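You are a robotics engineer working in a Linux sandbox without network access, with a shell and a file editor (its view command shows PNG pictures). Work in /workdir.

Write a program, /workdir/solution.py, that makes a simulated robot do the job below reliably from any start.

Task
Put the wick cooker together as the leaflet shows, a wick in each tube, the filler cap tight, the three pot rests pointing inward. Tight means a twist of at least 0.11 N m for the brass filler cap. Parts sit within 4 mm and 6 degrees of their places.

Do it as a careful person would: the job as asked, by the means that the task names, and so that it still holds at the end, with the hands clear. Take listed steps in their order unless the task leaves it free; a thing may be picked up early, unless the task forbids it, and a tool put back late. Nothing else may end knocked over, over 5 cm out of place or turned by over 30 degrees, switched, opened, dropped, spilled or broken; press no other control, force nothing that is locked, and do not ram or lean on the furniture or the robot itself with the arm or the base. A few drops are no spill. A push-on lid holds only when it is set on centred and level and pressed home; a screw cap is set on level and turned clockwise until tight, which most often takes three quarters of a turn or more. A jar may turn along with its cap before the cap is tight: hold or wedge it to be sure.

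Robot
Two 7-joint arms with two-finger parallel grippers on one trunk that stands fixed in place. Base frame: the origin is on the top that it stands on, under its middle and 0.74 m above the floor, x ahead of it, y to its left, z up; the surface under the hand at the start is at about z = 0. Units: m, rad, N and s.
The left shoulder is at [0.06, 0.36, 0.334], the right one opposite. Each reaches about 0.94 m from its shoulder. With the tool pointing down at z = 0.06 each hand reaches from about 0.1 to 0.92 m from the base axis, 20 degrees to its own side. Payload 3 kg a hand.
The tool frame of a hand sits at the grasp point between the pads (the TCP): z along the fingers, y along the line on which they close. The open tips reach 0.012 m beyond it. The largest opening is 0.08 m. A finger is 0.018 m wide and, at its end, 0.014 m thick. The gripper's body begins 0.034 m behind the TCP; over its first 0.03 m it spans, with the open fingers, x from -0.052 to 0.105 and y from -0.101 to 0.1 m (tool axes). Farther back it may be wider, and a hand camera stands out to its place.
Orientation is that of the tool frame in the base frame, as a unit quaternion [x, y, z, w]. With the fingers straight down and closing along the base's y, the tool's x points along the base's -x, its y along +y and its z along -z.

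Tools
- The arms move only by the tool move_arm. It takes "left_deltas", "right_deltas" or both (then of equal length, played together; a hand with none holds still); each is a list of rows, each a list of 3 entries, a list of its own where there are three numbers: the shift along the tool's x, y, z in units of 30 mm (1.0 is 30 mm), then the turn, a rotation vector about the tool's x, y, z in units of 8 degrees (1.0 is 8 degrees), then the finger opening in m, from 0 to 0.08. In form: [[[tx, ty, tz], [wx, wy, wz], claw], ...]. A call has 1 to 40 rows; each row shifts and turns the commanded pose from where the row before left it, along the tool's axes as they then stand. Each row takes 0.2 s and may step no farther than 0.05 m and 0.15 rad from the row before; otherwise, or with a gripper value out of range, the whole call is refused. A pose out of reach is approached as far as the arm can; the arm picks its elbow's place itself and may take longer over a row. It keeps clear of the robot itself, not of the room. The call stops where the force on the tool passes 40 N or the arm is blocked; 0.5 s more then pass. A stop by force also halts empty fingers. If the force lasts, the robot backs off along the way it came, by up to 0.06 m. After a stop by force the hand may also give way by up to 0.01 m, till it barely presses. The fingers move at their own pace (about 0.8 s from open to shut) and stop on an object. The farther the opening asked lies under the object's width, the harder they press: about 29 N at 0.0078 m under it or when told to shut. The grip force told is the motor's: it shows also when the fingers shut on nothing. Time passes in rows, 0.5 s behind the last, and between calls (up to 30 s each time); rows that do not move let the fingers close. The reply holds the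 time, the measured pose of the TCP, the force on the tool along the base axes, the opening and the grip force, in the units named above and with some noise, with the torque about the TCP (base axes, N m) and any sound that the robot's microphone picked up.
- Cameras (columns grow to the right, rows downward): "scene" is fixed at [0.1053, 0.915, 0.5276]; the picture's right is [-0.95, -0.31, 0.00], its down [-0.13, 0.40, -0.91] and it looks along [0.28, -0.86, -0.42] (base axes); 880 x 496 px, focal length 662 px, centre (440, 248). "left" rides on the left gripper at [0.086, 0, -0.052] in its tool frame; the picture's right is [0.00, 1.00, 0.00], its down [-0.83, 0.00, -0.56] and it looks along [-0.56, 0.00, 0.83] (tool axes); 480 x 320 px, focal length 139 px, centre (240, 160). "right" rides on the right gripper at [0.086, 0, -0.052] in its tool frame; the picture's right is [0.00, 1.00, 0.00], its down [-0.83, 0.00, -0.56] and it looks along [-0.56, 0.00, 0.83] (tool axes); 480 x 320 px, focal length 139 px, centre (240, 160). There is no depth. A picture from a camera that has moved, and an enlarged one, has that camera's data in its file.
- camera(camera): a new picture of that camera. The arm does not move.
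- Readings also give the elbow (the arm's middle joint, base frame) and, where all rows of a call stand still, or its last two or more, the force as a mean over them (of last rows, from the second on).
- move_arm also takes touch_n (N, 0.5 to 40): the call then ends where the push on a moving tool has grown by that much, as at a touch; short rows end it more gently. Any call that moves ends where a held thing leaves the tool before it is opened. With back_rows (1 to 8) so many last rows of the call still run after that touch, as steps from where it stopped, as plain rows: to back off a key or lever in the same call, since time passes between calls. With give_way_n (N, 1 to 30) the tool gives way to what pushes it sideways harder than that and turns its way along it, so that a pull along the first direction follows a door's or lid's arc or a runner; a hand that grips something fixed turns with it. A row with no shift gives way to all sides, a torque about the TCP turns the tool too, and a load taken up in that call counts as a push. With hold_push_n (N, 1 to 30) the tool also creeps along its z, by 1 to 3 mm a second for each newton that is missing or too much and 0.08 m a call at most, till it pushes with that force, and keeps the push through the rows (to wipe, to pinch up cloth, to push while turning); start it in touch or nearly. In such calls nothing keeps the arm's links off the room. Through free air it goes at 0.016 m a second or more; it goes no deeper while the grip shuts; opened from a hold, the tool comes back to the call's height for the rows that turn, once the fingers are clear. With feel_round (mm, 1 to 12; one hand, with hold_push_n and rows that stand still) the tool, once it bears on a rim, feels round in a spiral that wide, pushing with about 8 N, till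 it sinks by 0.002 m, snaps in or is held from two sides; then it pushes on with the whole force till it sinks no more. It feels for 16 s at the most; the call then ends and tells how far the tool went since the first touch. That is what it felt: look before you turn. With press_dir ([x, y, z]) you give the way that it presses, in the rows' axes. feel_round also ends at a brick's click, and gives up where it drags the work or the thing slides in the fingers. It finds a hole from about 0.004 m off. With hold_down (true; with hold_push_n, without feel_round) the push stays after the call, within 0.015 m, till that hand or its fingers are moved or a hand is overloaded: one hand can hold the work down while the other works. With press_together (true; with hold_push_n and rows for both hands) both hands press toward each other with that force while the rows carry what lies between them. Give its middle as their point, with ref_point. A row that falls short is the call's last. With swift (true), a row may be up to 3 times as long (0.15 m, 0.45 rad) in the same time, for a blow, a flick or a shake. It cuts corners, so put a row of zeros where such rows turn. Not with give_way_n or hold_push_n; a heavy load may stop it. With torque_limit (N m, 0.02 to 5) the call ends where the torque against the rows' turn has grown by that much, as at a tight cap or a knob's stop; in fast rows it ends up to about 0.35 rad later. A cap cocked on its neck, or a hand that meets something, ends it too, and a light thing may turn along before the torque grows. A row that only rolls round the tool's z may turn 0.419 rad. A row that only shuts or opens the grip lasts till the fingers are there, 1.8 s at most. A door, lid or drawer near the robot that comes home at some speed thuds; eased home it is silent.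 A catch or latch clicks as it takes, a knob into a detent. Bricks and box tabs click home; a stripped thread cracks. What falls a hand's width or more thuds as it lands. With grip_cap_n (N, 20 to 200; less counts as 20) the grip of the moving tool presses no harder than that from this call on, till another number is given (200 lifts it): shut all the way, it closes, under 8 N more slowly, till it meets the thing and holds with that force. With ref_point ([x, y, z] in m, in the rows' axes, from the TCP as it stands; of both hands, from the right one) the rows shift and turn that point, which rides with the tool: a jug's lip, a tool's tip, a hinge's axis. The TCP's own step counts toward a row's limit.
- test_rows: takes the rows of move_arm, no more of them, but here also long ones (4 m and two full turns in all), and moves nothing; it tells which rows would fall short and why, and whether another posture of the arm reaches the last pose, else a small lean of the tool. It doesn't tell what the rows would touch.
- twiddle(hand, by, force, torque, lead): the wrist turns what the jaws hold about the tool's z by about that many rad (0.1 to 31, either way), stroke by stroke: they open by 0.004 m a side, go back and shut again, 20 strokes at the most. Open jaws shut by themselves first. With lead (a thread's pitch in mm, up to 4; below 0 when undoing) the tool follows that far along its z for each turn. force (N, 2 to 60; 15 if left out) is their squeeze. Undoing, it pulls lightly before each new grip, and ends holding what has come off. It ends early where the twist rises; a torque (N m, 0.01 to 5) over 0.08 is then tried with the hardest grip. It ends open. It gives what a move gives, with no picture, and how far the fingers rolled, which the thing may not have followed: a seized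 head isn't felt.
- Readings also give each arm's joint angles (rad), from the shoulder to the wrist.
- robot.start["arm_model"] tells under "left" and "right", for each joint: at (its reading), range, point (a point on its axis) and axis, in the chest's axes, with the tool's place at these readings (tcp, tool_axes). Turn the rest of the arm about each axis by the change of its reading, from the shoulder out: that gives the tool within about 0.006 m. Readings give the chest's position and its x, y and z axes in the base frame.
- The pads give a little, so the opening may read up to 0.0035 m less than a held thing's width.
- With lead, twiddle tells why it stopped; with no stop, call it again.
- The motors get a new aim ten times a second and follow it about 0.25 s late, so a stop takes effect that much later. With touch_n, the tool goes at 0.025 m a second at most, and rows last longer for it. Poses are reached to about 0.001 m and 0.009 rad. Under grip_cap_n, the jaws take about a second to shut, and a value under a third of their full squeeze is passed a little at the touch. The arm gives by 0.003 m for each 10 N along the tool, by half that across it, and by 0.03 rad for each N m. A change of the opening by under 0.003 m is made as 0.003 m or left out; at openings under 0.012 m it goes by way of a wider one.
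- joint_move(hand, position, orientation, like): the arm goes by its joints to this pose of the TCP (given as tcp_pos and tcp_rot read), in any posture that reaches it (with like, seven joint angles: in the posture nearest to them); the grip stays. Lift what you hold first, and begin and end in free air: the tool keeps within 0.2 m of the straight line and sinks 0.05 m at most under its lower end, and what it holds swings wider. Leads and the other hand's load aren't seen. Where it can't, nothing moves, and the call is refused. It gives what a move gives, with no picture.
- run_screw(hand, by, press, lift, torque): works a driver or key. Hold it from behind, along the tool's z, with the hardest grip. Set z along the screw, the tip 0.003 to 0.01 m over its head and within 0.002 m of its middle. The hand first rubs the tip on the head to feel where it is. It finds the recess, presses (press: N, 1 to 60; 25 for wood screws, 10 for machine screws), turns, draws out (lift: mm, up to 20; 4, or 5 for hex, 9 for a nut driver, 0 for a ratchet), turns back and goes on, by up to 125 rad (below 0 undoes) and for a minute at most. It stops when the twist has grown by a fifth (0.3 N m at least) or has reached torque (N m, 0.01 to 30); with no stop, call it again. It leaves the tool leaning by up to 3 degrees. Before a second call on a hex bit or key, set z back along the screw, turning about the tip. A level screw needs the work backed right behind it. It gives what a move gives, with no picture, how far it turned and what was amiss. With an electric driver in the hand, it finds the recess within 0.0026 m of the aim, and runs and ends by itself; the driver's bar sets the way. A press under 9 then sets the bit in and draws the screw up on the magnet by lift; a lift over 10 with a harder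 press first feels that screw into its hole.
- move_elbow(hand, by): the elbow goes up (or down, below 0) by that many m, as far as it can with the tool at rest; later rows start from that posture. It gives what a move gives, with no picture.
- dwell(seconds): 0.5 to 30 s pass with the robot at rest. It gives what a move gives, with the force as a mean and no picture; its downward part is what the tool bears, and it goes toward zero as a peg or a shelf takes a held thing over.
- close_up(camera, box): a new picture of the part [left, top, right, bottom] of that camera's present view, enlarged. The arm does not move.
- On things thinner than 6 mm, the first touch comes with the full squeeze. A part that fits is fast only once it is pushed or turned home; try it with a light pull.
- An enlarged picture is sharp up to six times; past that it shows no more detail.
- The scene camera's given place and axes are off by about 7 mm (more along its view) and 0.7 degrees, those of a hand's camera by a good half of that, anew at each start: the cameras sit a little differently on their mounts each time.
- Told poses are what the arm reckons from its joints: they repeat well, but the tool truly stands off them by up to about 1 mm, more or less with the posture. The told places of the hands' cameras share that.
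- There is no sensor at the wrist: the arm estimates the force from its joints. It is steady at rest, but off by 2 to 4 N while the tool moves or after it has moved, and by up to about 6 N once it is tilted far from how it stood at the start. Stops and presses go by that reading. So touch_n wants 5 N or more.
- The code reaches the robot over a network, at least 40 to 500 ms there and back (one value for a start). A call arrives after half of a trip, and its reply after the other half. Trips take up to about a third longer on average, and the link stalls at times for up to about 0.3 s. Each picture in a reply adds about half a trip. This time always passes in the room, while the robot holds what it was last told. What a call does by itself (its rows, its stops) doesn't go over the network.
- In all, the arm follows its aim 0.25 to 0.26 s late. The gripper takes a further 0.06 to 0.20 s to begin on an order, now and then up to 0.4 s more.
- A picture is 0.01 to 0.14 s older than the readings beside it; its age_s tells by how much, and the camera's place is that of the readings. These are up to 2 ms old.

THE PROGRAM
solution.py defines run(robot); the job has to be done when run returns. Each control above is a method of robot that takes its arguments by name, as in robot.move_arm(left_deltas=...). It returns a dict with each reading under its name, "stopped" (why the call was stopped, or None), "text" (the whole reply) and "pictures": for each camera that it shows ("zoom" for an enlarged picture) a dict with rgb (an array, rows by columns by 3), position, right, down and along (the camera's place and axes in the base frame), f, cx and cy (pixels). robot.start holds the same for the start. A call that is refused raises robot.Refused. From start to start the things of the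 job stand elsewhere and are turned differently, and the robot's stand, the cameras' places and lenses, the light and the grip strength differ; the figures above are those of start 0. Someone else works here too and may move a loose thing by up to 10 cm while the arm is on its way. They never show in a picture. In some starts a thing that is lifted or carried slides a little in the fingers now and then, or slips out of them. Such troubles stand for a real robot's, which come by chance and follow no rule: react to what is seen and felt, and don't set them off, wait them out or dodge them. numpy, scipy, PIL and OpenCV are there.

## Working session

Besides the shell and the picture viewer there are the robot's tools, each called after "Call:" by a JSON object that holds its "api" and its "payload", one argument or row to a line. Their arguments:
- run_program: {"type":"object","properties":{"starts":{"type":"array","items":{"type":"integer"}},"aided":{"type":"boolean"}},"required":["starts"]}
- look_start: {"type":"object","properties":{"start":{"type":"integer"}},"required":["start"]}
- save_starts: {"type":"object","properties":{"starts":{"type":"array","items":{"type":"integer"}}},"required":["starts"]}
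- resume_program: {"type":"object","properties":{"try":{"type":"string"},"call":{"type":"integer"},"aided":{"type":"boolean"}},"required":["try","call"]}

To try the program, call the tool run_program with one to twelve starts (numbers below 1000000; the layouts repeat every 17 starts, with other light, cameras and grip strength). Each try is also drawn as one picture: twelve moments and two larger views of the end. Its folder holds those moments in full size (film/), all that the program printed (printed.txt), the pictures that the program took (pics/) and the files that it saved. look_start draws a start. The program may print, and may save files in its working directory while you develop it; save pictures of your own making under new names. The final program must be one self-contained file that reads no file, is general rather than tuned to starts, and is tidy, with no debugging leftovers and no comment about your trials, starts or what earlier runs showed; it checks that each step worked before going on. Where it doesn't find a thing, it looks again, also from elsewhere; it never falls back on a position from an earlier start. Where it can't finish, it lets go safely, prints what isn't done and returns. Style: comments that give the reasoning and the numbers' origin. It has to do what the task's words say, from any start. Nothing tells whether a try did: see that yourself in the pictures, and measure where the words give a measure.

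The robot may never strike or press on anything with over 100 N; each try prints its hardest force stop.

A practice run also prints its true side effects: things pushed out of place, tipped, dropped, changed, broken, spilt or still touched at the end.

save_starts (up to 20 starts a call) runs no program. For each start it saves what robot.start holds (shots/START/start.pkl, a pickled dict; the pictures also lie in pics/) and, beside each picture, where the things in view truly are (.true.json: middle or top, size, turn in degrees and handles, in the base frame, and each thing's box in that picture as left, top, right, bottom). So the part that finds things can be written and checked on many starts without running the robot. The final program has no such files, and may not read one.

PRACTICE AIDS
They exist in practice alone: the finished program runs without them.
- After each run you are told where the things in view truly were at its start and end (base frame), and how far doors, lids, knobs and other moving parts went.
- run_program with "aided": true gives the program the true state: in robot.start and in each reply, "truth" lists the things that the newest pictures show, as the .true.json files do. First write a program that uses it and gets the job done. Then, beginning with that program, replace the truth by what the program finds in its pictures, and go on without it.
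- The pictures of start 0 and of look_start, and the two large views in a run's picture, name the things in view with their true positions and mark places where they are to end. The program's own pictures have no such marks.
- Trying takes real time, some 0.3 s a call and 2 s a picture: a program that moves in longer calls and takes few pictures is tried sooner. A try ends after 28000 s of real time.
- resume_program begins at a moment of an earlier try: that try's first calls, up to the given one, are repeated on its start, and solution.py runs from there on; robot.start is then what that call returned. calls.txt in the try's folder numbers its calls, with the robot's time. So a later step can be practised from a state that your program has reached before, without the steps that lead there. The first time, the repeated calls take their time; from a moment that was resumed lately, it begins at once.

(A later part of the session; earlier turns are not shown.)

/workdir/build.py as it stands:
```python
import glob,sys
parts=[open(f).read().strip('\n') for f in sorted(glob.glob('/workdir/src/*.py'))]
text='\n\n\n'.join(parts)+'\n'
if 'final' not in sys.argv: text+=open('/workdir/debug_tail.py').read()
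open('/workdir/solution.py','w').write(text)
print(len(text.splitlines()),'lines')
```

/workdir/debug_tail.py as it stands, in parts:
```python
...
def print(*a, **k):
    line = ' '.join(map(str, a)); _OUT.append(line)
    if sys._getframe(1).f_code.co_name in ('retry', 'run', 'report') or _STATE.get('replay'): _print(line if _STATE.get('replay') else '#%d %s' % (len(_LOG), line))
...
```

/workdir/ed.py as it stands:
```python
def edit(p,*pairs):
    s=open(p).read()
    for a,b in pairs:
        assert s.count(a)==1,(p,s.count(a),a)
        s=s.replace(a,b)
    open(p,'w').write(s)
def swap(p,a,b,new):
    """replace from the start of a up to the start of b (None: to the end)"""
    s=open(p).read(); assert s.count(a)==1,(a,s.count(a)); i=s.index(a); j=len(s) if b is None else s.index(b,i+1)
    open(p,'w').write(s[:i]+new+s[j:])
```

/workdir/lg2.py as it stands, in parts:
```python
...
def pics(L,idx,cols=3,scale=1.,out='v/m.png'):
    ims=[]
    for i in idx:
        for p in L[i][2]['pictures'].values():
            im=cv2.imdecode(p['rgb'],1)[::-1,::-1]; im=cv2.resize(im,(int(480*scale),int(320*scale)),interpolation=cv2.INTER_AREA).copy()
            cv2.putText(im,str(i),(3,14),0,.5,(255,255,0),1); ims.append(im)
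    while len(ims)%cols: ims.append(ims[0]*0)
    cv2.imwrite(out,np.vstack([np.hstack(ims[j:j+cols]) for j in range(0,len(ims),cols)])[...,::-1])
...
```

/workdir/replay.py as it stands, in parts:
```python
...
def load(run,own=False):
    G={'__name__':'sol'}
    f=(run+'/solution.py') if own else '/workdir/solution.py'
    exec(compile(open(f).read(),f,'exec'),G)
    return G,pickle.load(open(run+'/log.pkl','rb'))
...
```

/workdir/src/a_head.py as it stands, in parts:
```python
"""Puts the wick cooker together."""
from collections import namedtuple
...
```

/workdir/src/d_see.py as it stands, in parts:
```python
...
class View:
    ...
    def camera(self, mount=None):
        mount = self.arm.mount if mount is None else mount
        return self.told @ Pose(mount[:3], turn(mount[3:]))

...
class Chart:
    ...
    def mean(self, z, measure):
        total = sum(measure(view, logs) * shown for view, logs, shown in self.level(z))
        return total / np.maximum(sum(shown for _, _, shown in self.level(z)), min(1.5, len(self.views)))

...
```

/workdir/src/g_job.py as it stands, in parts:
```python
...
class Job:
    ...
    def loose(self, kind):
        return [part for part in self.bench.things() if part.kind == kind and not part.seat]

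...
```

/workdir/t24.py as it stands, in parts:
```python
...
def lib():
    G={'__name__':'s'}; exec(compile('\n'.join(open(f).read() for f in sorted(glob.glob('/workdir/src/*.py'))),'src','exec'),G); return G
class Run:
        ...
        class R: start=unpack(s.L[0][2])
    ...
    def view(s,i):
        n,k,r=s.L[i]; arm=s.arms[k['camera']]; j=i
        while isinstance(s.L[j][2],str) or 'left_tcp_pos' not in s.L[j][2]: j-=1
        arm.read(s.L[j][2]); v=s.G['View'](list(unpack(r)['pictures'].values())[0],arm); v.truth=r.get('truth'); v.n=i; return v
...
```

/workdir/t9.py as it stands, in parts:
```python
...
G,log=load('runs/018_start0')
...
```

```bash
cd /workdir; cat fake.py; cat dryall.sh; cat x40.py xd.py
```

```text
"""kinematic dry run of the planner with truth in place of pictures"""
import sys,json,glob,pickle,time,numpy as np,data
NAME={'cap':'filler cap','spreader':'spreader','wick':'cotton wick','rest':'pot rest','narrow':'narrow','wide':'wide','shield':'shield','tank':'tank'}
def world(s):
    T={}
    for f in glob.glob(f'/workdir/shots/{s}/pics/*.true.json'):
        d=json.load(open(f))
        for t in (d if isinstance(d,list) else d.get('things',d)): T[(t['name'],tuple(t.get('centre',[])))]=t
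    T=list(T.values())
    if s in data.STARTS: T+=[t for t in data.load(s)[1] if not any(t['name']==u['name'] for u in T)]
    return T
def dry(s,verbose=False,tweak=None):
    G={'__name__':'sol'}; src='\n'.join(open(f).read() for f in sorted(glob.glob('/workdir/src/*.py'))); exec(compile(src,'src','exec'),G)
    Pose,turn,UP,Part,Rot=G['Pose'],G['turn'],G['UP'],G['Part'],G['Rotation']
    T=world(s); start=pickle.load(open(f'/workdir/shots/{s}/start.pkl','rb'))
    lf=[t for t in T if t['name']=='leaflet'][0]; Rb=turn(UP*np.radians(lf['yaw']+90))
    ws=[t for t in T if 'cotton wick' in t['name']]; Rb=turn(UP*np.radians(ws[0]['yaw']+90)); board=Pose(np.mean([t['centre'] for t in ws],0)*[1,1,0]-Rb@[-.085,-.218,0],Rb)
    parts=[]
    for k,n in NAME.items():
        for t in T:
            if n in t['name']:
                h=G['SHAPES'][k].height; c=np.array(t['centre'])
                R=turn(UP*np.radians(t['yaw']+{'rest':180,'tank':-90}.get(k,0)))
                if t['tilt']>2:
                    l=board.inverse()(c); d=np.abs(l[:2])-[.15,.36]; i=d.argmax(); out=board.R[:,i]*np.sign(l[i])
                    R=turn(np.cross(UP,out)*np.radians(t['tilt']))
                parts.append(Part(k,Pose(c-R@([.017,0,.064] if k=='rest' else [0,0,h/2]),R)))
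    if tweak: tweak(G,board,parts)
    tank=[p for p in parts if p.kind=='tank'][0]; parts.remove(tank)
    class Robot:
        class Refused(Exception): pass
        def __init__(r): r.start=start; r.state=dict(start); r.n=0; r.pics=0; r.width={}
        def put(r,side,P,j=None):
            a=[a for a in r.job.arms if a.side==side][0]
            if j is None:
                j,room=a.postures([P]); j=j[0]
                if room[0]<-.05: print('   ROW OUT OF REACH',side,P.p,room)
            r.state[side+'_tcp_pos']=P.p; r.state[side+'_tcp_rot']=Rot.from_matrix(P.R).as_quat(); r.state[side+'_joint angles']=j
            r.n+=1; return dict(r.state,stopped=None,text='')
        def pose(r,side): return Pose(r.state[side+'_tcp_pos'],Rot.from_quat(r.state[side+'_tcp_rot']).as_matrix())
        def move_arm(r,**k):
            side='left' if 'left_deltas' in k else 'right'; P=r.pose(side)
            for t,w,c in k[side+'_deltas']: P=P@Pose(np.array(t)*.03,turn(np.array(w)*np.radians(8)))
            r.state[side+'_grip_width']=c if c>0 else r.width.setdefault(side,r.w)
            if c>0: r.width.pop(side,None)
            return r.put(side,P)
        def joint_move(r,hand,position,orientation,like): return r.put(hand,Pose(position,Rot.from_quat(orientation).as_matrix()),np.array(like))
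        def twiddle(r,hand,**k): return dict(r.put(hand,r.pose(hand)),stopped='the twist at the wrist rose to the torque asked for',**{'fingers rolled':1.})
        def dwell(r,**k): return dict(r.state,stopped=None,text='')
    robot=Robot()
    class V:
        def __init__(v,arm): v.arm,v.tool=arm,arm.tool; robot.pics+=1
    G['Arm'].picture=lambda a,points=None: V(a)
    def ok(f,*a): f.support=1.; return f
    G['Fit'].search=G['Fit'].descend=ok
    G['colour_cast']=lambda v: np.zeros(3); G['Chart']=lambda views,middle,half,*a: (middle,half)
    def guesses(k,ch,n,base=0):
        if k=='board': yield Part(k,board)
        elif k=='tank': yield Part(k,tank.pose)
        elif n: yield from [Part(k,p.pose) for p in parts if p.kind==k and np.all(np.abs(p.pose.p-ch[0])[:2]<ch[1])]
    G['guesses']=guesses; G['sight_tubes']=lambda v,m: tank.pose(G['TUBES']); G['solve_mount']=lambda v,m:(np.zeros(6),tank.pose) if len(v)>=4 else 1/0
    G['turn_tank']=lambda t,v,o=(): ok(G['Fit'](tank,v,np.zeros(6)))
    G['locate']=lambda p,v,*a,**k: ok(G['Fit'](p,v,np.zeros(6)))
    Job=G['Job']; init=Job.__init__
    def i2(j,r): robot.job=j; init(j,r)
    Job.__init__=i2; pick=Job.pick; out=[]
    plan=Job.plan
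    def pl2(j,part,*a):
        r=plan(j,part,*a); robot.w=part.shape.girth if part.lies() else G['HANDLING'][part.kind].width; return r
    Job.plan=pl2; G['rest_by_ends']=lambda r,*a: r.pose; Job.beside_socket=lambda *a: False
    Job.find_fallen=lambda *a: None
    def p2(j,step):
        arm=pick(j,step); R=arm.hold.inverse().R
        out.append('%s:%s%.0f'%(step.kind[:2],arm.side[0],abs(np.degrees(np.arcsin(R[2,0].clip(-1,1)))))); return arm
    Job.pick=p2
    ps=Job.plan_strokes
    def ps2(j,c):
        r=ps(j,c); out.append('tw:%s%.1f'%(r[0].side[0],r[2])); return r
    Job.plan_strokes=ps2
    t0=time.time(); G['run'](robot); print(s,' '.join(out),'calls',robot.n,'pics',robot.pics,'%.0fs'%(time.time()-t0),flush=True)
if __name__=='__main__':
    for s in map(int,sys.argv[1:]): dry(s)
export OMP_NUM_THREADS=1 OPENBLAS_NUM_THREADS=1; (python fake.py 0 1 2 3 4 5 6 7 8 > v/o1.txt 2>&1 & python fake.py 9 10 11 12 13 14 15 16 > v/o2.txt 2>&1; wait); cat v/o1.txt v/o2.txt | grep -v "^twiddle\|^The cooker" | uniq
# practice: let go of parts on the way, to have fallen ones to recover; grip some too high, as if they had slid
_KINDS = KINDS
_rng = np.random.default_rng(SEED)
_steps = leaflet_steps
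_swing, _drop = Arm.swing_to, {'due': False}
def _swing_to(arm, pose, joints):
    if arm.load and _drop['due']:
        _drop['due'] = False
        j = arm.joints + _rng.uniform(.05, SHARE) * (joints - arm.joints)
        _swing(arm, arm.poses(j[None])[0], j)
        if arm.load.kind != 'rest': arm.go(Pose(arm.aim.p, turn(.4 * heading(_rng.uniform(0, 6.3))) @ arm.aim.R))
        print('DROP', arm.load.kind, arm.tool.p)
        arm.set_jaw(min(arm.grip + .012, .08)); arm.set_jaw(0)
    _swing(arm, pose, joints)
Arm.swing_to = _swing_to
_loose = Job.loose
Job.loose = lambda s, kind: [p for p in _loose(s, kind) if p.lies()] or _loose(s, kind)
def run(robot):
    job = Job(robot)
    job.get_ready()
    todo, steps = list(_KINDS), []
    for s in job.steps:
        if s.kind in todo: todo.remove(s.kind); steps.append(s)
    for n, step in enumerate(steps):
        _drop['due'] = n in DROPS
        try: retry(4, job.mount, step)
        except Trouble as t:
            print('FAILED', step.kind, t)
            for arm in job.arms:
                if arm.load: job.set_down(arm)
    for arm in job.arms: job.bench.park(arm)
"""python xd.py kinds drops share seed: drop practice build"""
import sys,glob
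k,d,sh,seed=sys.argv[1:5]
x=open('x40.py').read().replace('= KINDS','= %r'%k.split(',')).replace('DROPS','(%s,)'%d).replace('SHARE',sh).replace('SEED',seed)
open('solution.py','w').write('\n\n'.join(open(f).read() for f in sorted(glob.glob('src/*.py')))+'\n'+x+open('debug_tail.py').read())
```

```bash
cd /workdir; cp -r src src_bak7; python - <<'E'
from ed import *
edit('src/a_head.py',('"""Puts the wick cooker together."""','''"""Puts the wick cooker together, in the leaflet's order: the filler cap, six wicks, the narrow and the
wide sleeve, the wind shield, the flame spreader and three pot rests.

All measuring is done with the two hand cameras, by drawing each part's known outline onto the edges in
the pictures. The cameras are first calibrated on the tank's tubes. A part is measured again just before
it is gripped, since it may have been moved, and again in the fingers, since it may have slid there; the
tank is measured before each insertion, since it stands loose. The last centimetres are gone by touch,
and a picture confirms each step. A part that falls is searched for and taken up again.

Units are metres, radians and newtons. Poses are in the robot's base frame unless a name says otherwise.
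"""'''))
E
python build.py; sh dryall.sh
```

```text
1905 lines
0 ca:r12 tw:r2.0 wi:l0 wi:l12 wi:l0 wi:l12 wi:l0 wi:l0 na:r12 wi:r0 sh:l0 sp:l0 re:r0 re:r0 re:l0 calls 279 pics 142 41s
1 ca:r0 tw:l2.0 wi:l0 wi:l12 wi:l0 wi:l0 wi:l0 wi:l0 na:r12 wi:l24 sh:l0 sp:l0 re:r0 re:r0 re:r0 calls 276 pics 143 40s
2 ca:r0 tw:l2.0 wi:l0 wi:l0 wi:l0 wi:l0 wi:l0 wi:l0 na:r0 wi:l0 sh:l0 sp:l12 re:r0 re:r0 re:l0 calls 291 pics 144 39s
3 ca:r0 tw:l2.0 wi:l0 wi:l12 wi:l0 wi:l0 wi:l0 wi:l0 na:r40 wi:r24 sh:l0 sp:l12 re:r0 re:r0 re:l0 calls 283 pics 143 43s
4 ca:l0 tw:l2.0 wi:l0 wi:l12 wi:l0 wi:l0 wi:l0 wi:l0 na:l24 wi:r12 sh:l0 sp:l12 re:r0 re:r0 re:l0 calls 276 pics 143 39s
5 ca:r24 tw:l2.0 wi:l0 wi:l12 wi:l0 wi:l0 wi:l0 wi:l0 na:r12 wi:r0 sh:l0 sp:l0 re:r0 re:r0 re:r0 calls 279 pics 143 41s
6 ca:r0 tw:l2.0 wi:l0 wi:l12 wi:l0 wi:l0 wi:l0 wi:l0 na:r24 wi:r40 sh:l0 sp:l0 re:r0 re:r0 re:l0 calls 283 pics 143 53s
7 ca:r12 tw:l2.0 wi:l0 wi:l12 wi:l0 wi:l12 wi:l0 wi:l0 na:r0 wi:r0 sh:l0 sp:l24 re:r12 re:r0 re:r0 calls 279 pics 143 38s
8 ca:r12 tw:l2.0 wi:l0 wi:l12 wi:l0 wi:l0 wi:l0 wi:l0 na:r0 wi:r0 sh:l0 sp:l12 re:r0 re:r0 re:l0 calls 282 pics 143 42s
9 ca:r12 tw:l1.4 wi:l0 wi:l12 wi:l0 wi:l0 wi:l0 wi:l0 na:r0 wi:r0 sh:l0 sp:l0 re:r0 re:l0 re:r0 calls 282 pics 143 37s
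10 ca:r12 tw:l2.0 wi:l0 wi:l12 wi:l0 wi:l0 wi:l0 wi:l0 na:r24 wi:l24 sh:l0 sp:l24 re:r0 re:r0 re:l0 calls 285 pics 143 39s
11 ca:r0 tw:l1.2 wi:l0 wi:l0 wi:l0 wi:l0 wi:l0 wi:l0 na:r24 wi:r0 sh:l0 sp:r0 re:r0 re:l0 re:r0 calls 360 pics 177 39s
12 ca:l0 tw:l1.2 wi:l12 wi:l24 wi:l0 wi:l12 wi:l0 wi:l0 na:l48 wi:r0 sh:l0 sp:l0 re:r0 re:l0 re:r0 calls 298 pics 141 44s
13 ca:r12 tw:l2.0 wi:l0 wi:l12 wi:l0 wi:l0 wi:l0 wi:l0 na:r12 wi:l24 sh:l0 sp:l12 re:r0 re:r0 re:l0 calls 281 pics 143 40s
14 ca:r0 tw:l2.0 wi:l0 wi:l12 wi:l0 wi:l0 wi:l0 wi:l0 na:r36 wi:r0 sh:l0 sp:l0 re:r0 re:r0 re:r0 calls 279 pics 143 41s
15 ca:r36 tw:l2.0 wi:l0 wi:l12 wi:r24 wi:r36 wi:r24 wi:r36 na:r0 wi:l24 sh:l0 sp:r12 re:r12 re:r0 re:r0 calls 303 pics 142 41s
16 ca:l12 tw:l2.0 wi:l0 wi:l12 wi:l0 wi:l0 wi:l0 wi:l0 na:r0 wi:l24 sh:l0 sp:r0 re:r0 re:r0 re:r0 calls 270 pics 143 40s
```

Call:
{"api": "run_program", "payload": {
  "starts": [31,32,33,34,35,36]
}}

```text
start 31: the program ran to its end; ended at 960 s after 445 calls; force stops 0; side effects: none; picture: runs/040_start31/film.png
truly, at the start (base frame, m): green fuel tank middle [0.341, -0.006, 0.062], turned 177.0 degrees; cotton wick middle [0.252, -0.152, 0.041], turned -90.0 degrees; cotton wick middle [0.252, -0.2, 0.041], turned -90.0 degrees; cotton wick middle [0.252, -0.248, 0.041], turned -90.0 degrees; cotton wick middle [0.302, -0.152, 0.041], turned -90.0 degrees; cotton wick middle [0.302, -0.2, 0.041], turned -90.0 degrees; cotton wick middle [0.302, -0.248, 0.041], turned -90.0 degrees; narrow burner sleeve middle [0.096, 0.218, 0.043], turned 5.0 degrees; wide burner sleeve middle [0.238, 0.209, 0.051], turned 123.0 degrees; wind shield middle [0.432, 0.228, 0.054], turned -90.0 degrees; flame spreader middle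 [0.357, -0.311, 0.021], turned 17.0 degrees; iron pot rest middle [0.438, -0.147, 0.072], turned 0.0 degrees; iron pot rest middle [0.439, -0.197, 0.072], turned 0.0 degrees; iron pot rest middle [0.439, -0.247, 0.072], turned 0.0 degrees; brass filler cap middle [0.461, -0.339, 0.016], turned -85.0 degrees; leaflet middle [0.634, 0.032, 0.133], turned -90.0 degrees
truly, at the end (base frame, m): green fuel tank middle [0.34, -0.006, 0.062], turned 177.0 degrees; cotton wick middle [0.302, -0.004, 0.106], turned -168.0 degrees; cotton wick middle [0.356, -0.039, 0.106], turned 12.0 degrees; cotton wick middle [0.36, 0.027, 0.106], turned -168.0 degrees; cotton wick middle [0.322, 0.028, 0.106], turned -153.0 degrees; cotton wick middle [0.319, -0.037, 0.106], turned 162.0 degrees; cotton wick middle [0.377, -0.008, 0.106], turned 72.0 degrees; narrow burner sleeve middle [0.34, -0.006, 0.116], turned 32.0 degrees; wide burner sleeve middle [0.338, -0.005, 0.116], turned 135.0 degrees; wind shield middle [0.34, -0.006, 0.109], turned -93.0 degrees; flame spreader middle [0.34, -0.006, 0.163], turned -105.0 degrees; iron pot rest middle [0.283, 0.03, 0.127], turned 147.0 degrees; iron pot rest middle [0.336, -0.072, 0.127], turned -93.0 degrees; iron pot rest middle [0.399, 0.025, 0.127], turned 27.0 degrees; brass filler cap middle [0.344, 0.081, 0.074], turned -73.0 degrees
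#444 The cooker is put together.
#446 calls 446 t 960 cpu 133

start 32: the program ran to its end; ended at 1118 s after 519 calls; force stops 0; side effects: none; picture: runs/040_start32/film.png
truly, at the start (base frame, m): green fuel tank middle [0.362, -0.182, 0.062], turned -90.0 degrees; cotton wick middle [0.252, -0.352, 0.041], turned -90.0 degrees; cotton wick middle [0.252, -0.4, 0.041], turned -90.0 degrees; cotton wick middle [0.252, -0.448, 0.041], turned -90.0 degrees; cotton wick middle [0.302, -0.352, 0.041], turned -90.0 degrees; cotton wick middle [0.302, -0.4, 0.041], turned -90.0 degrees; cotton wick middle [0.302, -0.448, 0.041], turned -90.0 degrees; narrow burner sleeve middle [0.324, 0.197, 0.047], turned 94.0 degrees; wide burner sleeve middle [0.159, 0.152, 0.043], turned 13.0 degrees; wind shield middle [0.432, 0.028, 0.054], turned -90.0 degrees; flame spreader middle [0.342, -0.504, 0.021], turned -90.0 degrees; iron pot rest middle [0.439, -0.347, 0.072], turned 0.0 degrees; iron pot rest middle [0.439, -0.397, 0.072], turned 0.0 degrees; iron pot rest middle [0.439, -0.447, 0.072], turned 0.0 degrees; brass filler cap middle [0.262, -0.551, 0.013], turned -86.0 degrees; leaflet middle [0.622, -0.182, 0.133], turned -90.0 degrees
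truly, at the end (base frame, m): green fuel tank middle [0.362, -0.181, 0.062], turned -90.0 degrees; cotton wick middle [0.396, -0.163, 0.106], turned -75.0 degrees; cotton wick middle [0.33, -0.199, 0.106], turned 135.0 degrees; cotton wick middle [0.396, -0.2, 0.106], turned -75.0 degrees; narrow burner sleeve middle [0.363, -0.181, 0.116], turned -147.0 degrees; wide burner sleeve middle [0.361, -0.183, 0.116], turned 12.0 degrees; wind shield middle [0.364, -0.181, 0.109], turned -15.0 degrees; flame spreader middle [0.362, -0.181, 0.163], turned 30.0 degrees; iron pot rest middle [0.329, -0.239, 0.127], turned -120.0 degrees; iron pot rest middle [0.429, -0.181, 0.127], turned -1.0 degrees; iron pot rest middle [0.33, -0.123, 0.127], turned 120.0 degrees; brass filler cap middle [0.275, -0.181, 0.074], turned -26.0 degrees
#311 Trying again: the wide sleeve is not where it was.
#412 Trying again: the seat of the pot rest cannot be reached with this grip.
#412 Trying again: the seat of the pot rest cannot be reached with this grip.
#418 Trying again: the pot rest needs another grip.
#518 The cooker is put together.
#520 calls 520 t 1118 cpu 139

start 33: the program ran to its end; ended at 1040 s after 459 calls; force stops 0; side effects: none; picture: runs/040_start33/film.png
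truly, at the start (base frame, m): green fuel tank middle [0.359, 0.002, 0.062], turned -75.0 degrees; cotton wick middle [0.252, -0.152, 0.041], turned -90.0 degrees; cotton wick middle [0.252, -0.2, 0.041], turned -90.0 degrees; cotton wick middle [0.252, -0.248, 0.041], turned -90.0 degrees; cotton wick middle [0.302, -0.152, 0.041], turned -90.0 degrees; cotton wick middle [0.302, -0.2, 0.041], turned -90.0 degrees; cotton wick middle [0.302, -0.248, 0.041], turned -90.0 degrees; narrow burner sleeve middle [0.274, 0.188, 0.051], turned -45.0 degrees; wide burner sleeve middle [0.135, 0.126, 0.043], turned 56.0 degrees; wind shield middle [0.401, 0.351, 0.054], turned 91.0 degrees; flame spreader middle [0.421, -0.313, 0.021], turned 123.0 degrees; iron pot rest middle [0.438, -0.147, 0.072], turned 0.0 degrees; iron pot rest middle [0.438, -0.197, 0.072], turned 0.0 degrees; iron pot rest middle [0.438, -0.247, 0.072], turned 0.0 degrees; brass filler cap middle [0.277, -0.335, 0.016], turned 81.0 degrees; leaflet middle [0.622, 0.018, 0.133], turned -90.0 degrees
truly, at the end (base frame, m): green fuel tank middle [0.359, 0.002, 0.062], turned -75.0 degrees; cotton wick middle [0.369, -0.035, 0.106], turned -149.0 degrees; cotton wick middle [0.386, 0.029, 0.106], turned 90.0 degrees; cotton wick middle [0.322, 0.011, 0.106], turned -90.0 degrees; cotton wick middle [0.332, -0.025, 0.106], turned -164.0 degrees; cotton wick middle [0.395, -0.008, 0.106], turned -89.0 degrees; cotton wick middle [0.349, 0.038, 0.106], turned 165.0 degrees; narrow burner sleeve middle [0.357, 0.002, 0.116], turned 135.0 degrees; wide burner sleeve middle [0.361, 0.002, 0.116], turned 56.0 degrees; wind shield middle [0.359, 0.001, 0.109], turned 46.0 degrees; flame spreader middle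 [0.358, 0.001, 0.163], turned -132.0 degrees; iron pot rest middle [0.342, -0.062, 0.127], turned -105.0 degrees; iron pot rest middle [0.423, 0.019, 0.127], turned 15.0 degrees; iron pot rest middle [0.311, 0.049, 0.127], turned 135.0 degrees; brass filler cap middle [0.275, -0.021, 0.074], turned 172.0 degrees
#127 Trying again: the filler cap is not screwed home.
#458 The cooker is put together.
#460 calls 460 t 1040 cpu 123

start 34: the program ran to its end; ended at 1024 s after 526 calls; force stops 0; side effects: none; picture: runs/040_start34/film.png
truly, at the start (base frame, m): green fuel tank middle [0.362, 0.068, 0.062], turned -90.0 degrees; cotton wick middle [0.252, -0.102, 0.041], turned -90.0 degrees; cotton wick middle [0.252, -0.15, 0.041], turned -90.0 degrees; cotton wick middle [0.252, -0.198, 0.041], turned -90.0 degrees; cotton wick middle [0.302, -0.102, 0.041], turned -90.0 degrees; cotton wick middle [0.302, -0.15, 0.041], turned -90.0 degrees; cotton wick middle [0.302, -0.198, 0.041], turned -90.0 degrees; narrow burner sleeve middle [0.311, 0.404, 0.051], turned -13.0 degrees; wide burner sleeve middle [0.281, 0.271, 0.051], turned 110.0 degrees; wind shield middle [0.432, 0.278, 0.054], turned -90.0 degrees; flame spreader middle [0.257, -0.258, 0.021], turned -87.0 degrees; iron pot rest middle [0.438, -0.097, 0.072], turned 0.0 degrees; iron pot rest middle [0.438, -0.147, 0.072], turned 0.0 degrees; iron pot rest middle [0.439, -0.197, 0.072], turned 0.0 degrees; brass filler cap middle [0.443, -0.26, 0.016], turned 75.0 degrees; leaflet middle [0.627, 0.105, 0.133], turned -90.0 degrees
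truly, at the end (base frame, m): green fuel tank middle [0.362, 0.068, 0.062], turned -90.0 degrees; cotton wick middle [0.363, 0.03, 0.106], turned -150.0 degrees; cotton wick middle [0.395, 0.088, 0.106], turned -75.0 degrees; cotton wick middle [0.329, 0.087, 0.106], turned 45.0 degrees; cotton wick middle [0.33, 0.049, 0.106], turned -59.0 degrees; cotton wick middle [0.395, 0.049, 0.106], turned 120.0 degrees; cotton wick middle [0.362, 0.106, 0.106], turned -15.0 degrees; narrow burner sleeve middle [0.362, 0.068, 0.116], turned 123.0 degrees; wide burner sleeve middle [0.362, 0.067, 0.116], turned -56.0 degrees; wind shield middle [0.363, 0.067, 0.109], turned -90.0 degrees; flame spreader middle [0.362, 0.069, 0.163], turned -178.0 degrees; iron pot rest middle [0.329, 0.01, 0.127], turned -121.0 degrees; iron pot rest middle [0.429, 0.069, 0.127], turned 0.0 degrees; iron pot rest middle [0.329, 0.126, 0.127], turned 120.0 degrees; brass filler cap middle [0.275, 0.068, 0.074], turned -46.0 degrees
#415 Trying again: the pot rest is not where it was.
#432 Trying again: the pot rest is not where it was.
#449 Trying again: the pot rest is not where it was.
#466 Trying again: the pot rest is not where it was.
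#483 Trying again: the pot rest is not where it was.
#524 The cooker is put together.
#527 calls 527 t 1024 cpu 168

start 35: the program ran to its end; ended at 862 s after 454 calls; force stops 0; side effects: none; picture: runs/040_start35/film.png
truly, at the start (base frame, m): green fuel tank middle [0.333, -0.002, 0.062], turned 83.0 degrees; cotton wick middle [0.252, -0.152, 0.041], turned -90.0 degrees; cotton wick middle [0.252, -0.2, 0.041], turned -90.0 degrees; cotton wick middle [0.252, -0.248, 0.041], turned -90.0 degrees; cotton wick middle [0.302, -0.152, 0.041], turned -90.0 degrees; cotton wick middle [0.302, -0.2, 0.041], turned -90.0 degrees; cotton wick middle [0.302, -0.248, 0.041], turned -90.0 degrees; narrow burner sleeve middle [0.258, 0.358, 0.051], turned -170.0 degrees; wide burner sleeve middle [0.094, 0.127, 0.043], turned 57.0 degrees; wind shield middle [0.432, 0.228, 0.054], turned -90.0 degrees; flame spreader middle [0.342, -0.304, 0.021], turned -90.0 degrees; iron pot rest middle [0.438, -0.147, 0.072], turned 0.0 degrees; iron pot rest middle [0.439, -0.197, 0.072], turned 0.0 degrees; iron pot rest middle [0.439, -0.247, 0.072], turned 0.0 degrees; brass filler cap middle [0.407, -0.347, 0.014], turned -88.0 degrees; leaflet middle [0.629, -0.002, 0.133], turned -90.0 degrees
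truly, at the end (base frame, m): green fuel tank middle [0.333, -0.002, 0.062], turned 82.0 degrees; cotton wick middle [0.338, 0.036, 0.106], turned -127.0 degrees; cotton wick middle [0.297, -0.017, 0.106], turned -97.0 degrees; cotton wick middle [0.368, 0.013, 0.106], turned -7.0 degrees; cotton wick middle [0.302, 0.021, 0.106], turned -67.0 degrees; cotton wick middle [0.328, -0.039, 0.106], turned 38.0 degrees; narrow burner sleeve middle [0.331, -0.003, 0.116], turned -102.0 degrees; wide burner sleeve middle [0.332, 0.0, 0.116], turned 48.0 degrees; wind shield middle [0.333, -0.003, 0.109], turned -97.0 degrees; flame spreader middle [0.332, -0.003, 0.163], turned -52.0 degrees; iron pot rest middle [0.374, 0.05, 0.127], turned 53.0 degrees; iron pot rest middle [0.267, 0.007, 0.127], turned 172.0 degrees; iron pot rest middle [0.358, -0.064, 0.127], turned -68.0 degrees; brass filler cap middle [0.419, -0.014, 0.074], turned 168.0 degrees
#68 Trying again: the filler cap is not where it was.
#453 The cooker is put together.
#455 calls 455 t 862 cpu 124

start 36: the program ran to its end; ended at 58 s after 47 calls; force stops 0; side effects: none; picture: runs/040_start36/film.png
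truly, at the start (base frame, m): green fuel tank middle [0.362, -0.032, 0.062], turned -90.0 degrees; cotton wick middle [0.252, -0.202, 0.041], turned -90.0 degrees; cotton wick middle [0.252, -0.25, 0.041], turned -90.0 degrees; cotton wick middle [0.252, -0.298, 0.041], turned -90.0 degrees; cotton wick middle [0.302, -0.202, 0.041], turned -90.0 degrees; cotton wick middle [0.302, -0.25, 0.041], turned -90.0 degrees; cotton wick middle [0.302, -0.298, 0.041], turned -90.0 degrees; narrow burner sleeve middle [0.309, 0.22, 0.051], turned -39.0 degrees; wide burner sleeve middle [0.166, 0.082, 0.047], turned 161.0 degrees; wind shield middle [0.432, 0.178, 0.054], turned -90.0 degrees; flame spreader middle [0.259, -0.357, 0.021], turned -131.0 degrees; iron pot rest middle [0.438, -0.197, 0.072], turned 0.0 degrees; iron pot rest middle [0.438, -0.247, 0.072], turned 0.0 degrees; iron pot rest middle [0.438, -0.297, 0.072], turned 0.0 degrees; brass filler cap middle [0.464, -0.364, 0.016], turned 166.0 degrees; leaflet middle [0.622, -0.032, 0.133], turned -90.0 degrees
truly, at the end (base frame, m): green fuel tank middle [0.362, -0.032, 0.062], turned -90.0 degrees; cotton wick middle [0.252, -0.202, 0.041], turned -90.0 degrees; cotton wick middle [0.252, -0.25, 0.041], turned -90.0 degrees; cotton wick middle [0.252, -0.298, 0.041], turned -90.0 degrees; cotton wick middle [0.302, -0.202, 0.041], turned -90.0 degrees; cotton wick middle [0.302, -0.25, 0.041], turned -90.0 degrees; cotton wick middle [0.302, -0.298, 0.041], turned -90.0 degrees; narrow burner sleeve middle [0.309, 0.22, 0.051], turned -39.0 degrees; wide burner sleeve middle [0.166, 0.082, 0.047], turned 161.0 degrees; wind shield middle [0.432, 0.178, 0.054], turned -90.0 degrees; flame spreader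 middle [0.259, -0.357, 0.021], turned -131.0 degrees; iron pot rest middle [0.438, -0.197, 0.072], turned 0.0 degrees; iron pot rest middle [0.438, -0.247, 0.072], turned 0.0 degrees; iron pot rest middle [0.438, -0.297, 0.072], turned 0.0 degrees; brass filler cap middle [0.464, -0.364, 0.016], turned 166.0 degrees
#21 Trying again: the tubes could not be made out.
#33 Trying again: the tubes could not be made out.
#39 Trying again: the tubes could not be made out.
#47 Giving up: the tubes could not be made out. Not mounted: filler cap, wick, wick, wick, wick, wick, wick, narrow sleeve, wide sleeve, wind shield, flame spreader, pot rest, pot rest, pot rest.
#48 calls 48 t 58 cpu 3
```

```bash
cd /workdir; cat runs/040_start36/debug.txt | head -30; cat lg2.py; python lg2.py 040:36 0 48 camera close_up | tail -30
```

```text
    fit #6 find_board board n2 sup 0.68 d [2.3 -10.3 -0.0] [ 0.  -0.  -0.2] tilt 0.0 
Trying again: the tubes could not be made out.
Trying again: the tubes could not be made out.
Trying again: the tubes could not be made out.
Giving up: the tubes could not be made out. Not mounted: filler cap, wick, wick, wick, wick, wick, wick, narrow sleeve, wide sleeve, wind shield, flame spreader, pot rest, pot rest, pot rest.
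calls 48 t 58 cpu 3
import pickle,sys,numpy as np,cv2
from scipy.spatial.transform import Rotation as Ro
from geo import tile,show
np.set_printoptions(suppress=True,linewidth=220,precision=4)
def dump(L,a,b,name=None):
    for i in range(a,min(b+1,len(L))):
        n,k,r=L[i]
        if isinstance(r,str): print(i,n,'REFUSED',r); continue
        if r.get('pictures'):
            print(i,n,[(t['name'][-10:],t['centre'],t['tilt'],t['yaw']) for t in r.get('truth') or [] if name and any(x in t['name'] for x in name.split(','))]); continue
        side=k.get('hand') or ('left' if 'left_deltas' in k else 'right')
        R=Ro.from_quat(r[side+'_tcp_rot']).as_matrix()
        print(i,n[:5],side[0],len(k.get(side+'_deltas',[])),{a:b for a,b in k.items() if a not in('left_deltas','right_deltas','like','orientation','hand','position')},np.array(r[side+'_tcp_pos']),'z',R[:,2].round(3),'F',r[side+'_contact_force'],'w',r[side+'_grip_width'],(r['stopped'] or '')[:60])
def pics(L,idx,cols=3,scale=1.,out='v/m.png'):
    ims=[]
    for i in idx:
        for p in L[i][2]['pictures'].values():
            im=cv2.imdecode(p['rgb'],1)[::-1,::-1]; im=cv2.resize(im,(int(480*scale),int(320*scale)),interpolation=cv2.INTER_AREA).copy()
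            cv2.putText(im,str(i),(3,14),0,.5,(255,255,0),1); ims.append(im)
    while len(ims)%cols: ims.append(ims[0]*0)
    cv2.imwrite(out,np.vstack([np.hstack(ims[j:j+cols]) for j in range(0,len(ims),cols)])[...,::-1])
if __name__=='__main__':
    import glob
    run=sys.argv[1] if '/' in sys.argv[1] else glob.glob('runs/'+sys.argv[1].replace(':','_start'))[0]
    L=pickle.load(open(run+'/log.pkl','rb')); a,b=int(sys.argv[2]),int(sys.argv[3])
    dump(L,a,b,sys.argv[4] if len(sys.argv)>4 else None)
    idx=[i for i in range(a,min(b+1,len(L))) if not isinstance(L[i][2],str) and L[i][2].get('pictures')]
    if idx: pics(L,idx[-12:],3,.85)
18 close_up []
19 joint r 0 {} [ 0.3797 -0.0333  0.1958] z [-0.002 -0.001 -1.   ] F [-0.7, -0.1, 0.1] w 0.08 
20 close_up []
21 joint r 0 {} [ 0.352  -0.0169  0.2036] z [-0.001 -0.002 -1.   ] F [0.3, 2.2, 0.4] w 0.08 
22 close_up []
23 joint r 0 {} [ 0.384  -0.0453  0.1959] z [-0.004  0.001 -1.   ] F [-1.1, 0.7, -0.8] w 0.08 
24 close_up []
25 joint r 0 {} [ 0.3751 -0.0211  0.1958] z [-0.003  0.    -1.   ] F [-1.1, -1.0, 0.6] w 0.08 
26 close_up []
27 joint r 0 {} [ 0.3545 -0.0358  0.1958] z [ 0.     0.004 -1.   ] F [-0.8, 0.9, 0.1] w 0.08 
28 close_up []
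29 joint r 0 {} [ 0.3618 -0.0495  0.1955] z [ 0.002  0.001 -1.   ] F [-0.3, -0.6, -1.0] w 0.08 
30 close_up []
31 joint r 0 {} [ 0.3598 -0.025   0.1956] z [-0.003 -0.003 -1.   ] F [-0.5, -0.2, -0.5] w 0.08 
32 close_up []
33 joint r 0 {} [ 0.3834 -0.0482  0.2038] z [-0.003 -0.001 -1.   ] F [-0.2, 1.2, 0.1] w 0.08 
34 close_up []
35 joint r 0 {} [ 0.4093 -0.0748  0.2742] z [-0.001 -0.002 -1.   ] F [1.3, -0.2, 0.2] w 0.08 
36 close_up []
37 joint r 0 {} [0.3283 0.1235 0.2288] z [ 0.183 -0.686 -0.705] F [-1.5, 1.1, -1.7] w 0.08 
38 close_up []
39 joint r 0 {} [0.3468 0.0496 0.2111] z [-0.    -0.379 -0.925] F [-0.5, -1.0, -1.8] w 0.08 
40 joint r 0 {} [ 0.3543 -0.0435  0.2042] z [ 0.004  0.005 -1.   ] F [-0.4, 0.3, -0.4] w 0.08 
41 close_up []
42 joint r 0 {} [ 0.3446 -0.0795  0.2742] z [ 0.003  0.002 -1.   ] F [-0.6, 1.0, 0.1] w 0.08 
43 close_up []
44 joint r 0 {} [0.3446 0.0329 0.265 ] z [ 0.005 -0.392 -0.92 ] F [-1.6, 0.0, -2.1] w 0.08 
45 joint r 0 {} [0.316  0.1329 0.2287] z [ 0.181 -0.684 -0.707] F [-0.9, -0.3, -1.6] w 0.08 
46 close_up []
47 joint r 0 {} [ 0.3236 -0.217   0.8041] z [ 0.002  0.    -1.   ] F [0.6, 0.6, 0.9] w 0.08 
```

```bash
cd /workdir; cat t24.py; python - <<'E'
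import pickle,lg2
L=pickle.load(open('runs/040_start36/log.pkl','rb'))
idx=[i for i in range(1,len(L)) if not isinstance(L[i][2],str) and L[i][2].get('pictures')]
print(idx)
lg2.pics(L,idx[:12],3,.85)
E
```

```text
"""offline access to recorded views with the current library: helpers"""
import sys,pickle,glob,re,cv2,numpy as np
from replay import unpack
np.set_printoptions(suppress=True,precision=2,linewidth=200)
def lib():
    G={'__name__':'s'}; exec(compile('\n'.join(open(f).read() for f in sorted(glob.glob('/workdir/src/*.py'))),'src','exec'),G); return G
class Run:
    def __init__(s,G,name):
        s.G=G; s.dir=glob.glob('/workdir/runs/'+name.replace(':','_start'))[0]; s.L=pickle.load(open(s.dir+'/log.pkl','rb'))
        class R: start=unpack(s.L[0][2])
        s.arms={side:G['Arm'](R,side) for side in('left','right')}
        s.debug=open(s.dir+'/debug.txt').read()
        for side,a,b in re.findall(r'mount (\w+) \[(.*?)\] \[(.*?)\]',s.debug):
            s.arms[side].mount=np.r_[np.array(a.split(),float)/1000,np.radians(np.array(b.split(),float))]
        for i in range(1,12):
            n,k,r=s.L[i]
            if n=='camera':
                try: s.arms[k['camera']].cast=G['colour_cast'](s.view(i))
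                except Exception: pass
    def view(s,i):
        n,k,r=s.L[i]; arm=s.arms[k['camera']]; j=i
        while isinstance(s.L[j][2],str) or 'left_tcp_pos' not in s.L[j][2]: j-=1
        arm.read(s.L[j][2]); v=s.G['View'](list(unpack(r)['pictures'].values())[0],arm); v.truth=r.get('truth'); v.n=i; return v
    def true(s,i,name):
        return [t for t in s.L[i][2].get('truth') or [] if name in t['name']]
def draw(G,fit,v,scale=1.4,box=None):
    im=np.clip(np.exp(v.logs)-6,0,255).astype(np.uint8); o=np.zeros(2)
    if box is not None: im=im[box[1]:box[3],box[0]:box[2]]; o=np.array(box[:2])
    k=480*scale/im.shape[1]; im=cv2.resize(im,(int(480*scale),int(320*scale)),interpolation=cv2.INTER_CUBIC).copy(); pose=fit.pose()
    _,P,A=fit.outline(v,pose)
    if len(P):
        across,off,con,pix=v.edge_offsets(pose(P),A@pose.R.T,.0007)
        for (u,w),f,c in zip((v.pixels(pose(P))-o+.5)*k-.5,off,con):
            cv2.circle(im,(int(u*16),int(w*16)),14,(255,0,255) if c>.06 and abs(f)<max(.0005,pix) else (255,0,0),-1,cv2.LINE_AA,4)
    im=im[::-1,::-1].copy(); cv2.putText(im,'%d %s %.2f'%(v.n,fit.part.kind,fit.support),(3,14),0,.5,(255,255,0),1); return im
def show(ims,cols=2):
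    while len(ims)%cols: ims.append(ims[0]*0)
    cv2.imwrite('/workdir/v/m.png',np.vstack([np.hstack(ims[j:j+cols]) for j in range(0,len(ims),cols)])[...,::-1])
[4, 6, 10, 12, 14, 16, 18, 20, 22, 24, 26, 28, 30, 32, 34, 36, 38, 41, 43, 46]
```

View /workdir/v/m.png

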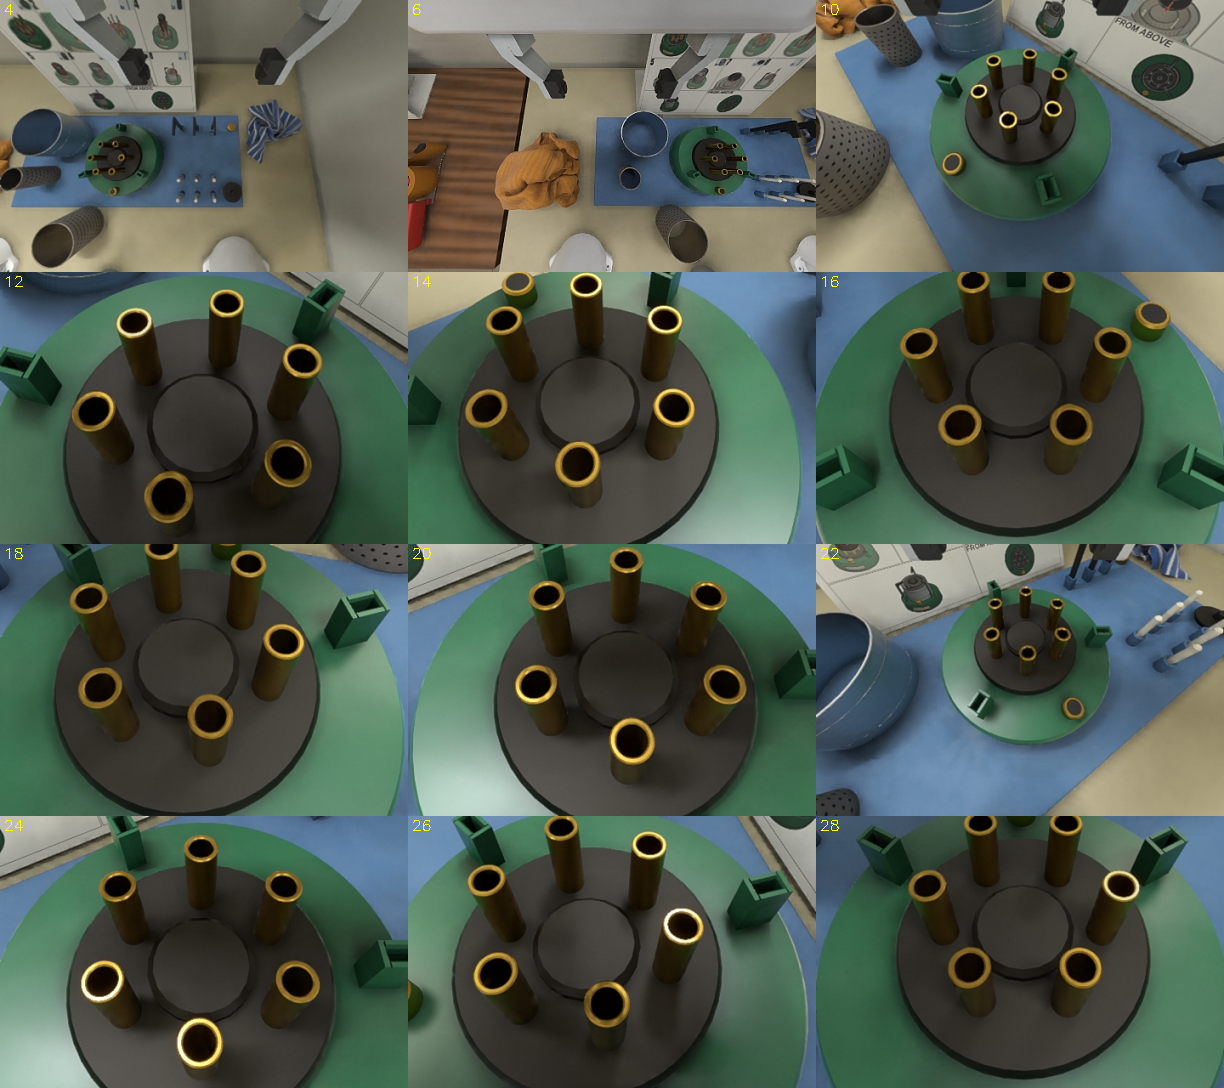

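```bash
cd /workdir; cat > t60.py <<'E'
from t24 import *
G=lib(); R=Run(G,'040:36')
np.set_printoptions(precision=4)
for i in [10,12,14,16,18,20,22,24,26,28,30,32,34,41]:
    v=R.view(i); m=G['sight_tubes'](v,np.array([.362,-.032,.008]))
    print(i,len(m),m.mean(0) if len(m) else '', 'eye',v.camera().p)
E
python t60.py; grep -h "mount " runs/0[34]*/debug.txt | sort | uniq | head -50
```

```text
10 6 [ 0.367  -0.0248  0.116 ] eye [ 0.2927 -0.0977  0.2558]
12 6 [ 0.3643 -0.0274  0.116 ] eye [ 0.3177 -0.0749  0.2477]
14 2 [ 0.392  -0.0311  0.116 ] eye [ 0.4281 -0.0601  0.248 ]
16 2 [ 0.3778 -0.0067  0.116 ] eye [0.4022 0.0365 0.2479]
18 2 [ 0.3927 -0.0359  0.116 ] eye [ 0.4357 -0.0064  0.2476]
20 6 [ 0.3671 -0.0344  0.116 ] eye [0.3055 0.0102 0.2485]
22 6 [ 0.3703 -0.0362  0.116 ] eye [0.2777 0.0266 0.2563]
24 2 [ 0.3484 -0.0651  0.116 ] eye [ 0.3099 -0.0019  0.2488]
26 2 [ 0.3425 -0.0569  0.116 ] eye [ 0.3526 -0.1043  0.2483]
28 2 [ 0.3916 -0.0329  0.116 ] eye [ 0.4406 -0.0366  0.2484]
30 2 [ 0.322  -0.0377  0.116 ] eye [0.4054 0.0246 0.2483]
32 2 [0.3735 0.0039 0.116 ] eye [ 0.4203 -0.0863  0.2481]
34 2 [ 0.3895 -0.0254  0.116 ] eye [ 0.444  -0.1095  0.2563]
41 6 [ 0.3632 -0.0225  0.116 ] eye [ 0.3314 -0.1268  0.2564]
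  mount left [-1.6 1.2 2.3] [ 0.4  -0.07 -0.25]
  mount left [-1.6 2.9 -6.2] [0.74 0.17 0.15]
  mount left [-2.3 5.5 -1.1] [ 0.07 -0.14 -0.63]
  mount left [-2.6 2.1 3.3] [ 0.44 -0.03 -0.02]
  mount left [-2.7 2.1 3.5] [ 0.42  0.01 -0.01]
  mount left [-2.9 4.1 -1.6] [ 0.17 -0.35 -0.45]
  mount left [-3.6 3.6 -0.9] [0.01 0.18 0.11]
  mount left [-3.9 0.5 0.0] [-0.31  0.25  0.18]
  mount left [-4.0 -0.9 5.9] [0.29 0.21 0.03]
  mount left [-4.1 3.1 -1.0] [-0.14  0.31  0.21]
  mount left [-6.9 1.1 2.8] [ 0.01  0.01 -0.37]
  mount left [-7.2 2.7 1.7] [ 0.27  0.16 -0.5 ]
  mount left [0.2 0.9 -1.3] [ 0.38 -0.05  0.13]
  mount left [0.3 -1.2 -2.6] [ 0.12 -0.49 -0.21]
  mount left [0.8 5.1 -1.1] [ 0.03 -0.15  0.07]
  mount left [2.2 3.8 -1.7] [-0.05 -0.28 -0.71]
  mount left [2.6 0.3 -7.4] [ 0.65 -0.06 -0.06]
  mount left [2.7 0.4 -7.7] [ 0.63 -0.19  0.19]
  mount left [2.9 -0.1 -3.8] [ 0.    0.27 -0.13]
  mount left [3.2 3.3 2.5] [-0.06  0.2  -0.21]
  mount left [3.4 -0.3 4.2] [-0.1   0.16 -0.33]
  mount left [3.4 0.6 -7.6] [ 0.7  -0.4   0.26]
  mount left [3.7 -0.5 2.9] [ 0.6  -0.26  0.07]
  mount left [3.8 -0.4 3.9] [-0.12 -0.01  0.06]
  mount left [3.9 -0.4 7.0] [-0.32  0.37 -0.26]
  mount left [4.2 0.5 1.6] [ 0.66 -0.39  0.09]
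  mount right [-0.3 -2.0 -6.1] [ 0.27 -0.07 -0.11]
  mount right [-0.3 2.4 -2.0] [ 0.34  0.24 -0.72]
  mount right [-0.4 -0.9 5.3] [ 0.53 -0.23  0.16]
  mount right [-0.7 1.9 -7.9] [ 0.22 -0.85  1.03]
  mount right [-0.9 -1.5 -1.9] [ 0.42  0.   -0.06]
  mount right [-1.0 -0.9 5.1] [ 0.49 -0.02  0.07]
  mount right [-1.8 2.5 -8.3] [ 0.26 -0.32  0.22]
  mount right [-2.1 3.5 -3.4] [ 0.17 -0.01 -0.22]
  mount right [-2.2 2.5 -8.1] [ 0.33 -0.18 -0.05]
  mount right [-2.4 2.0 1.0] [ 0.6   0.25 -0.19]
  mount right [-3.3 1.5 -1.9] [ 0.02 -0.39 -0.13]
  mount right [-3.7 0.9 -0.9] [-0.03 -0.28 -0.23]
  mount right [0.1 -1.1 -1.0] [ 0.07 -0.22  0.45]
  mount right [0.9 0.6 -4.6] [0.16 0.05 0.12]
  mount right [1.1 -2.7 6.7] [0.34 0.18 0.08]
  mount right [1.2 -0.8 5.5] [ 0.19 -0.02 -0.06]
  mount right [1.3 1.3 -6.6] [0.22 0.32 0.23]
  mount right [2.1 0.1 -2.8] [ 0.01 -0.02  0.29]
  mount right [2.4 -1.4 6.2] [ 0.12 -0.55  0.75]
  mount right [2.9 6.9 0.2] [ 0.3   0.03 -0.85]
  mount right [3.0 1.2 1.3] [ 0.55  0.34 -0.09]
  mount right [3.1 1.6 1.1] [ 0.67  0.33 -0.21]
  mount right [3.8 0.2 -7.7] [ 0.11 -0.13 -0.24]
  mount right [3.9 2.9 -3.8] [0.38 0.09 0.21]
```

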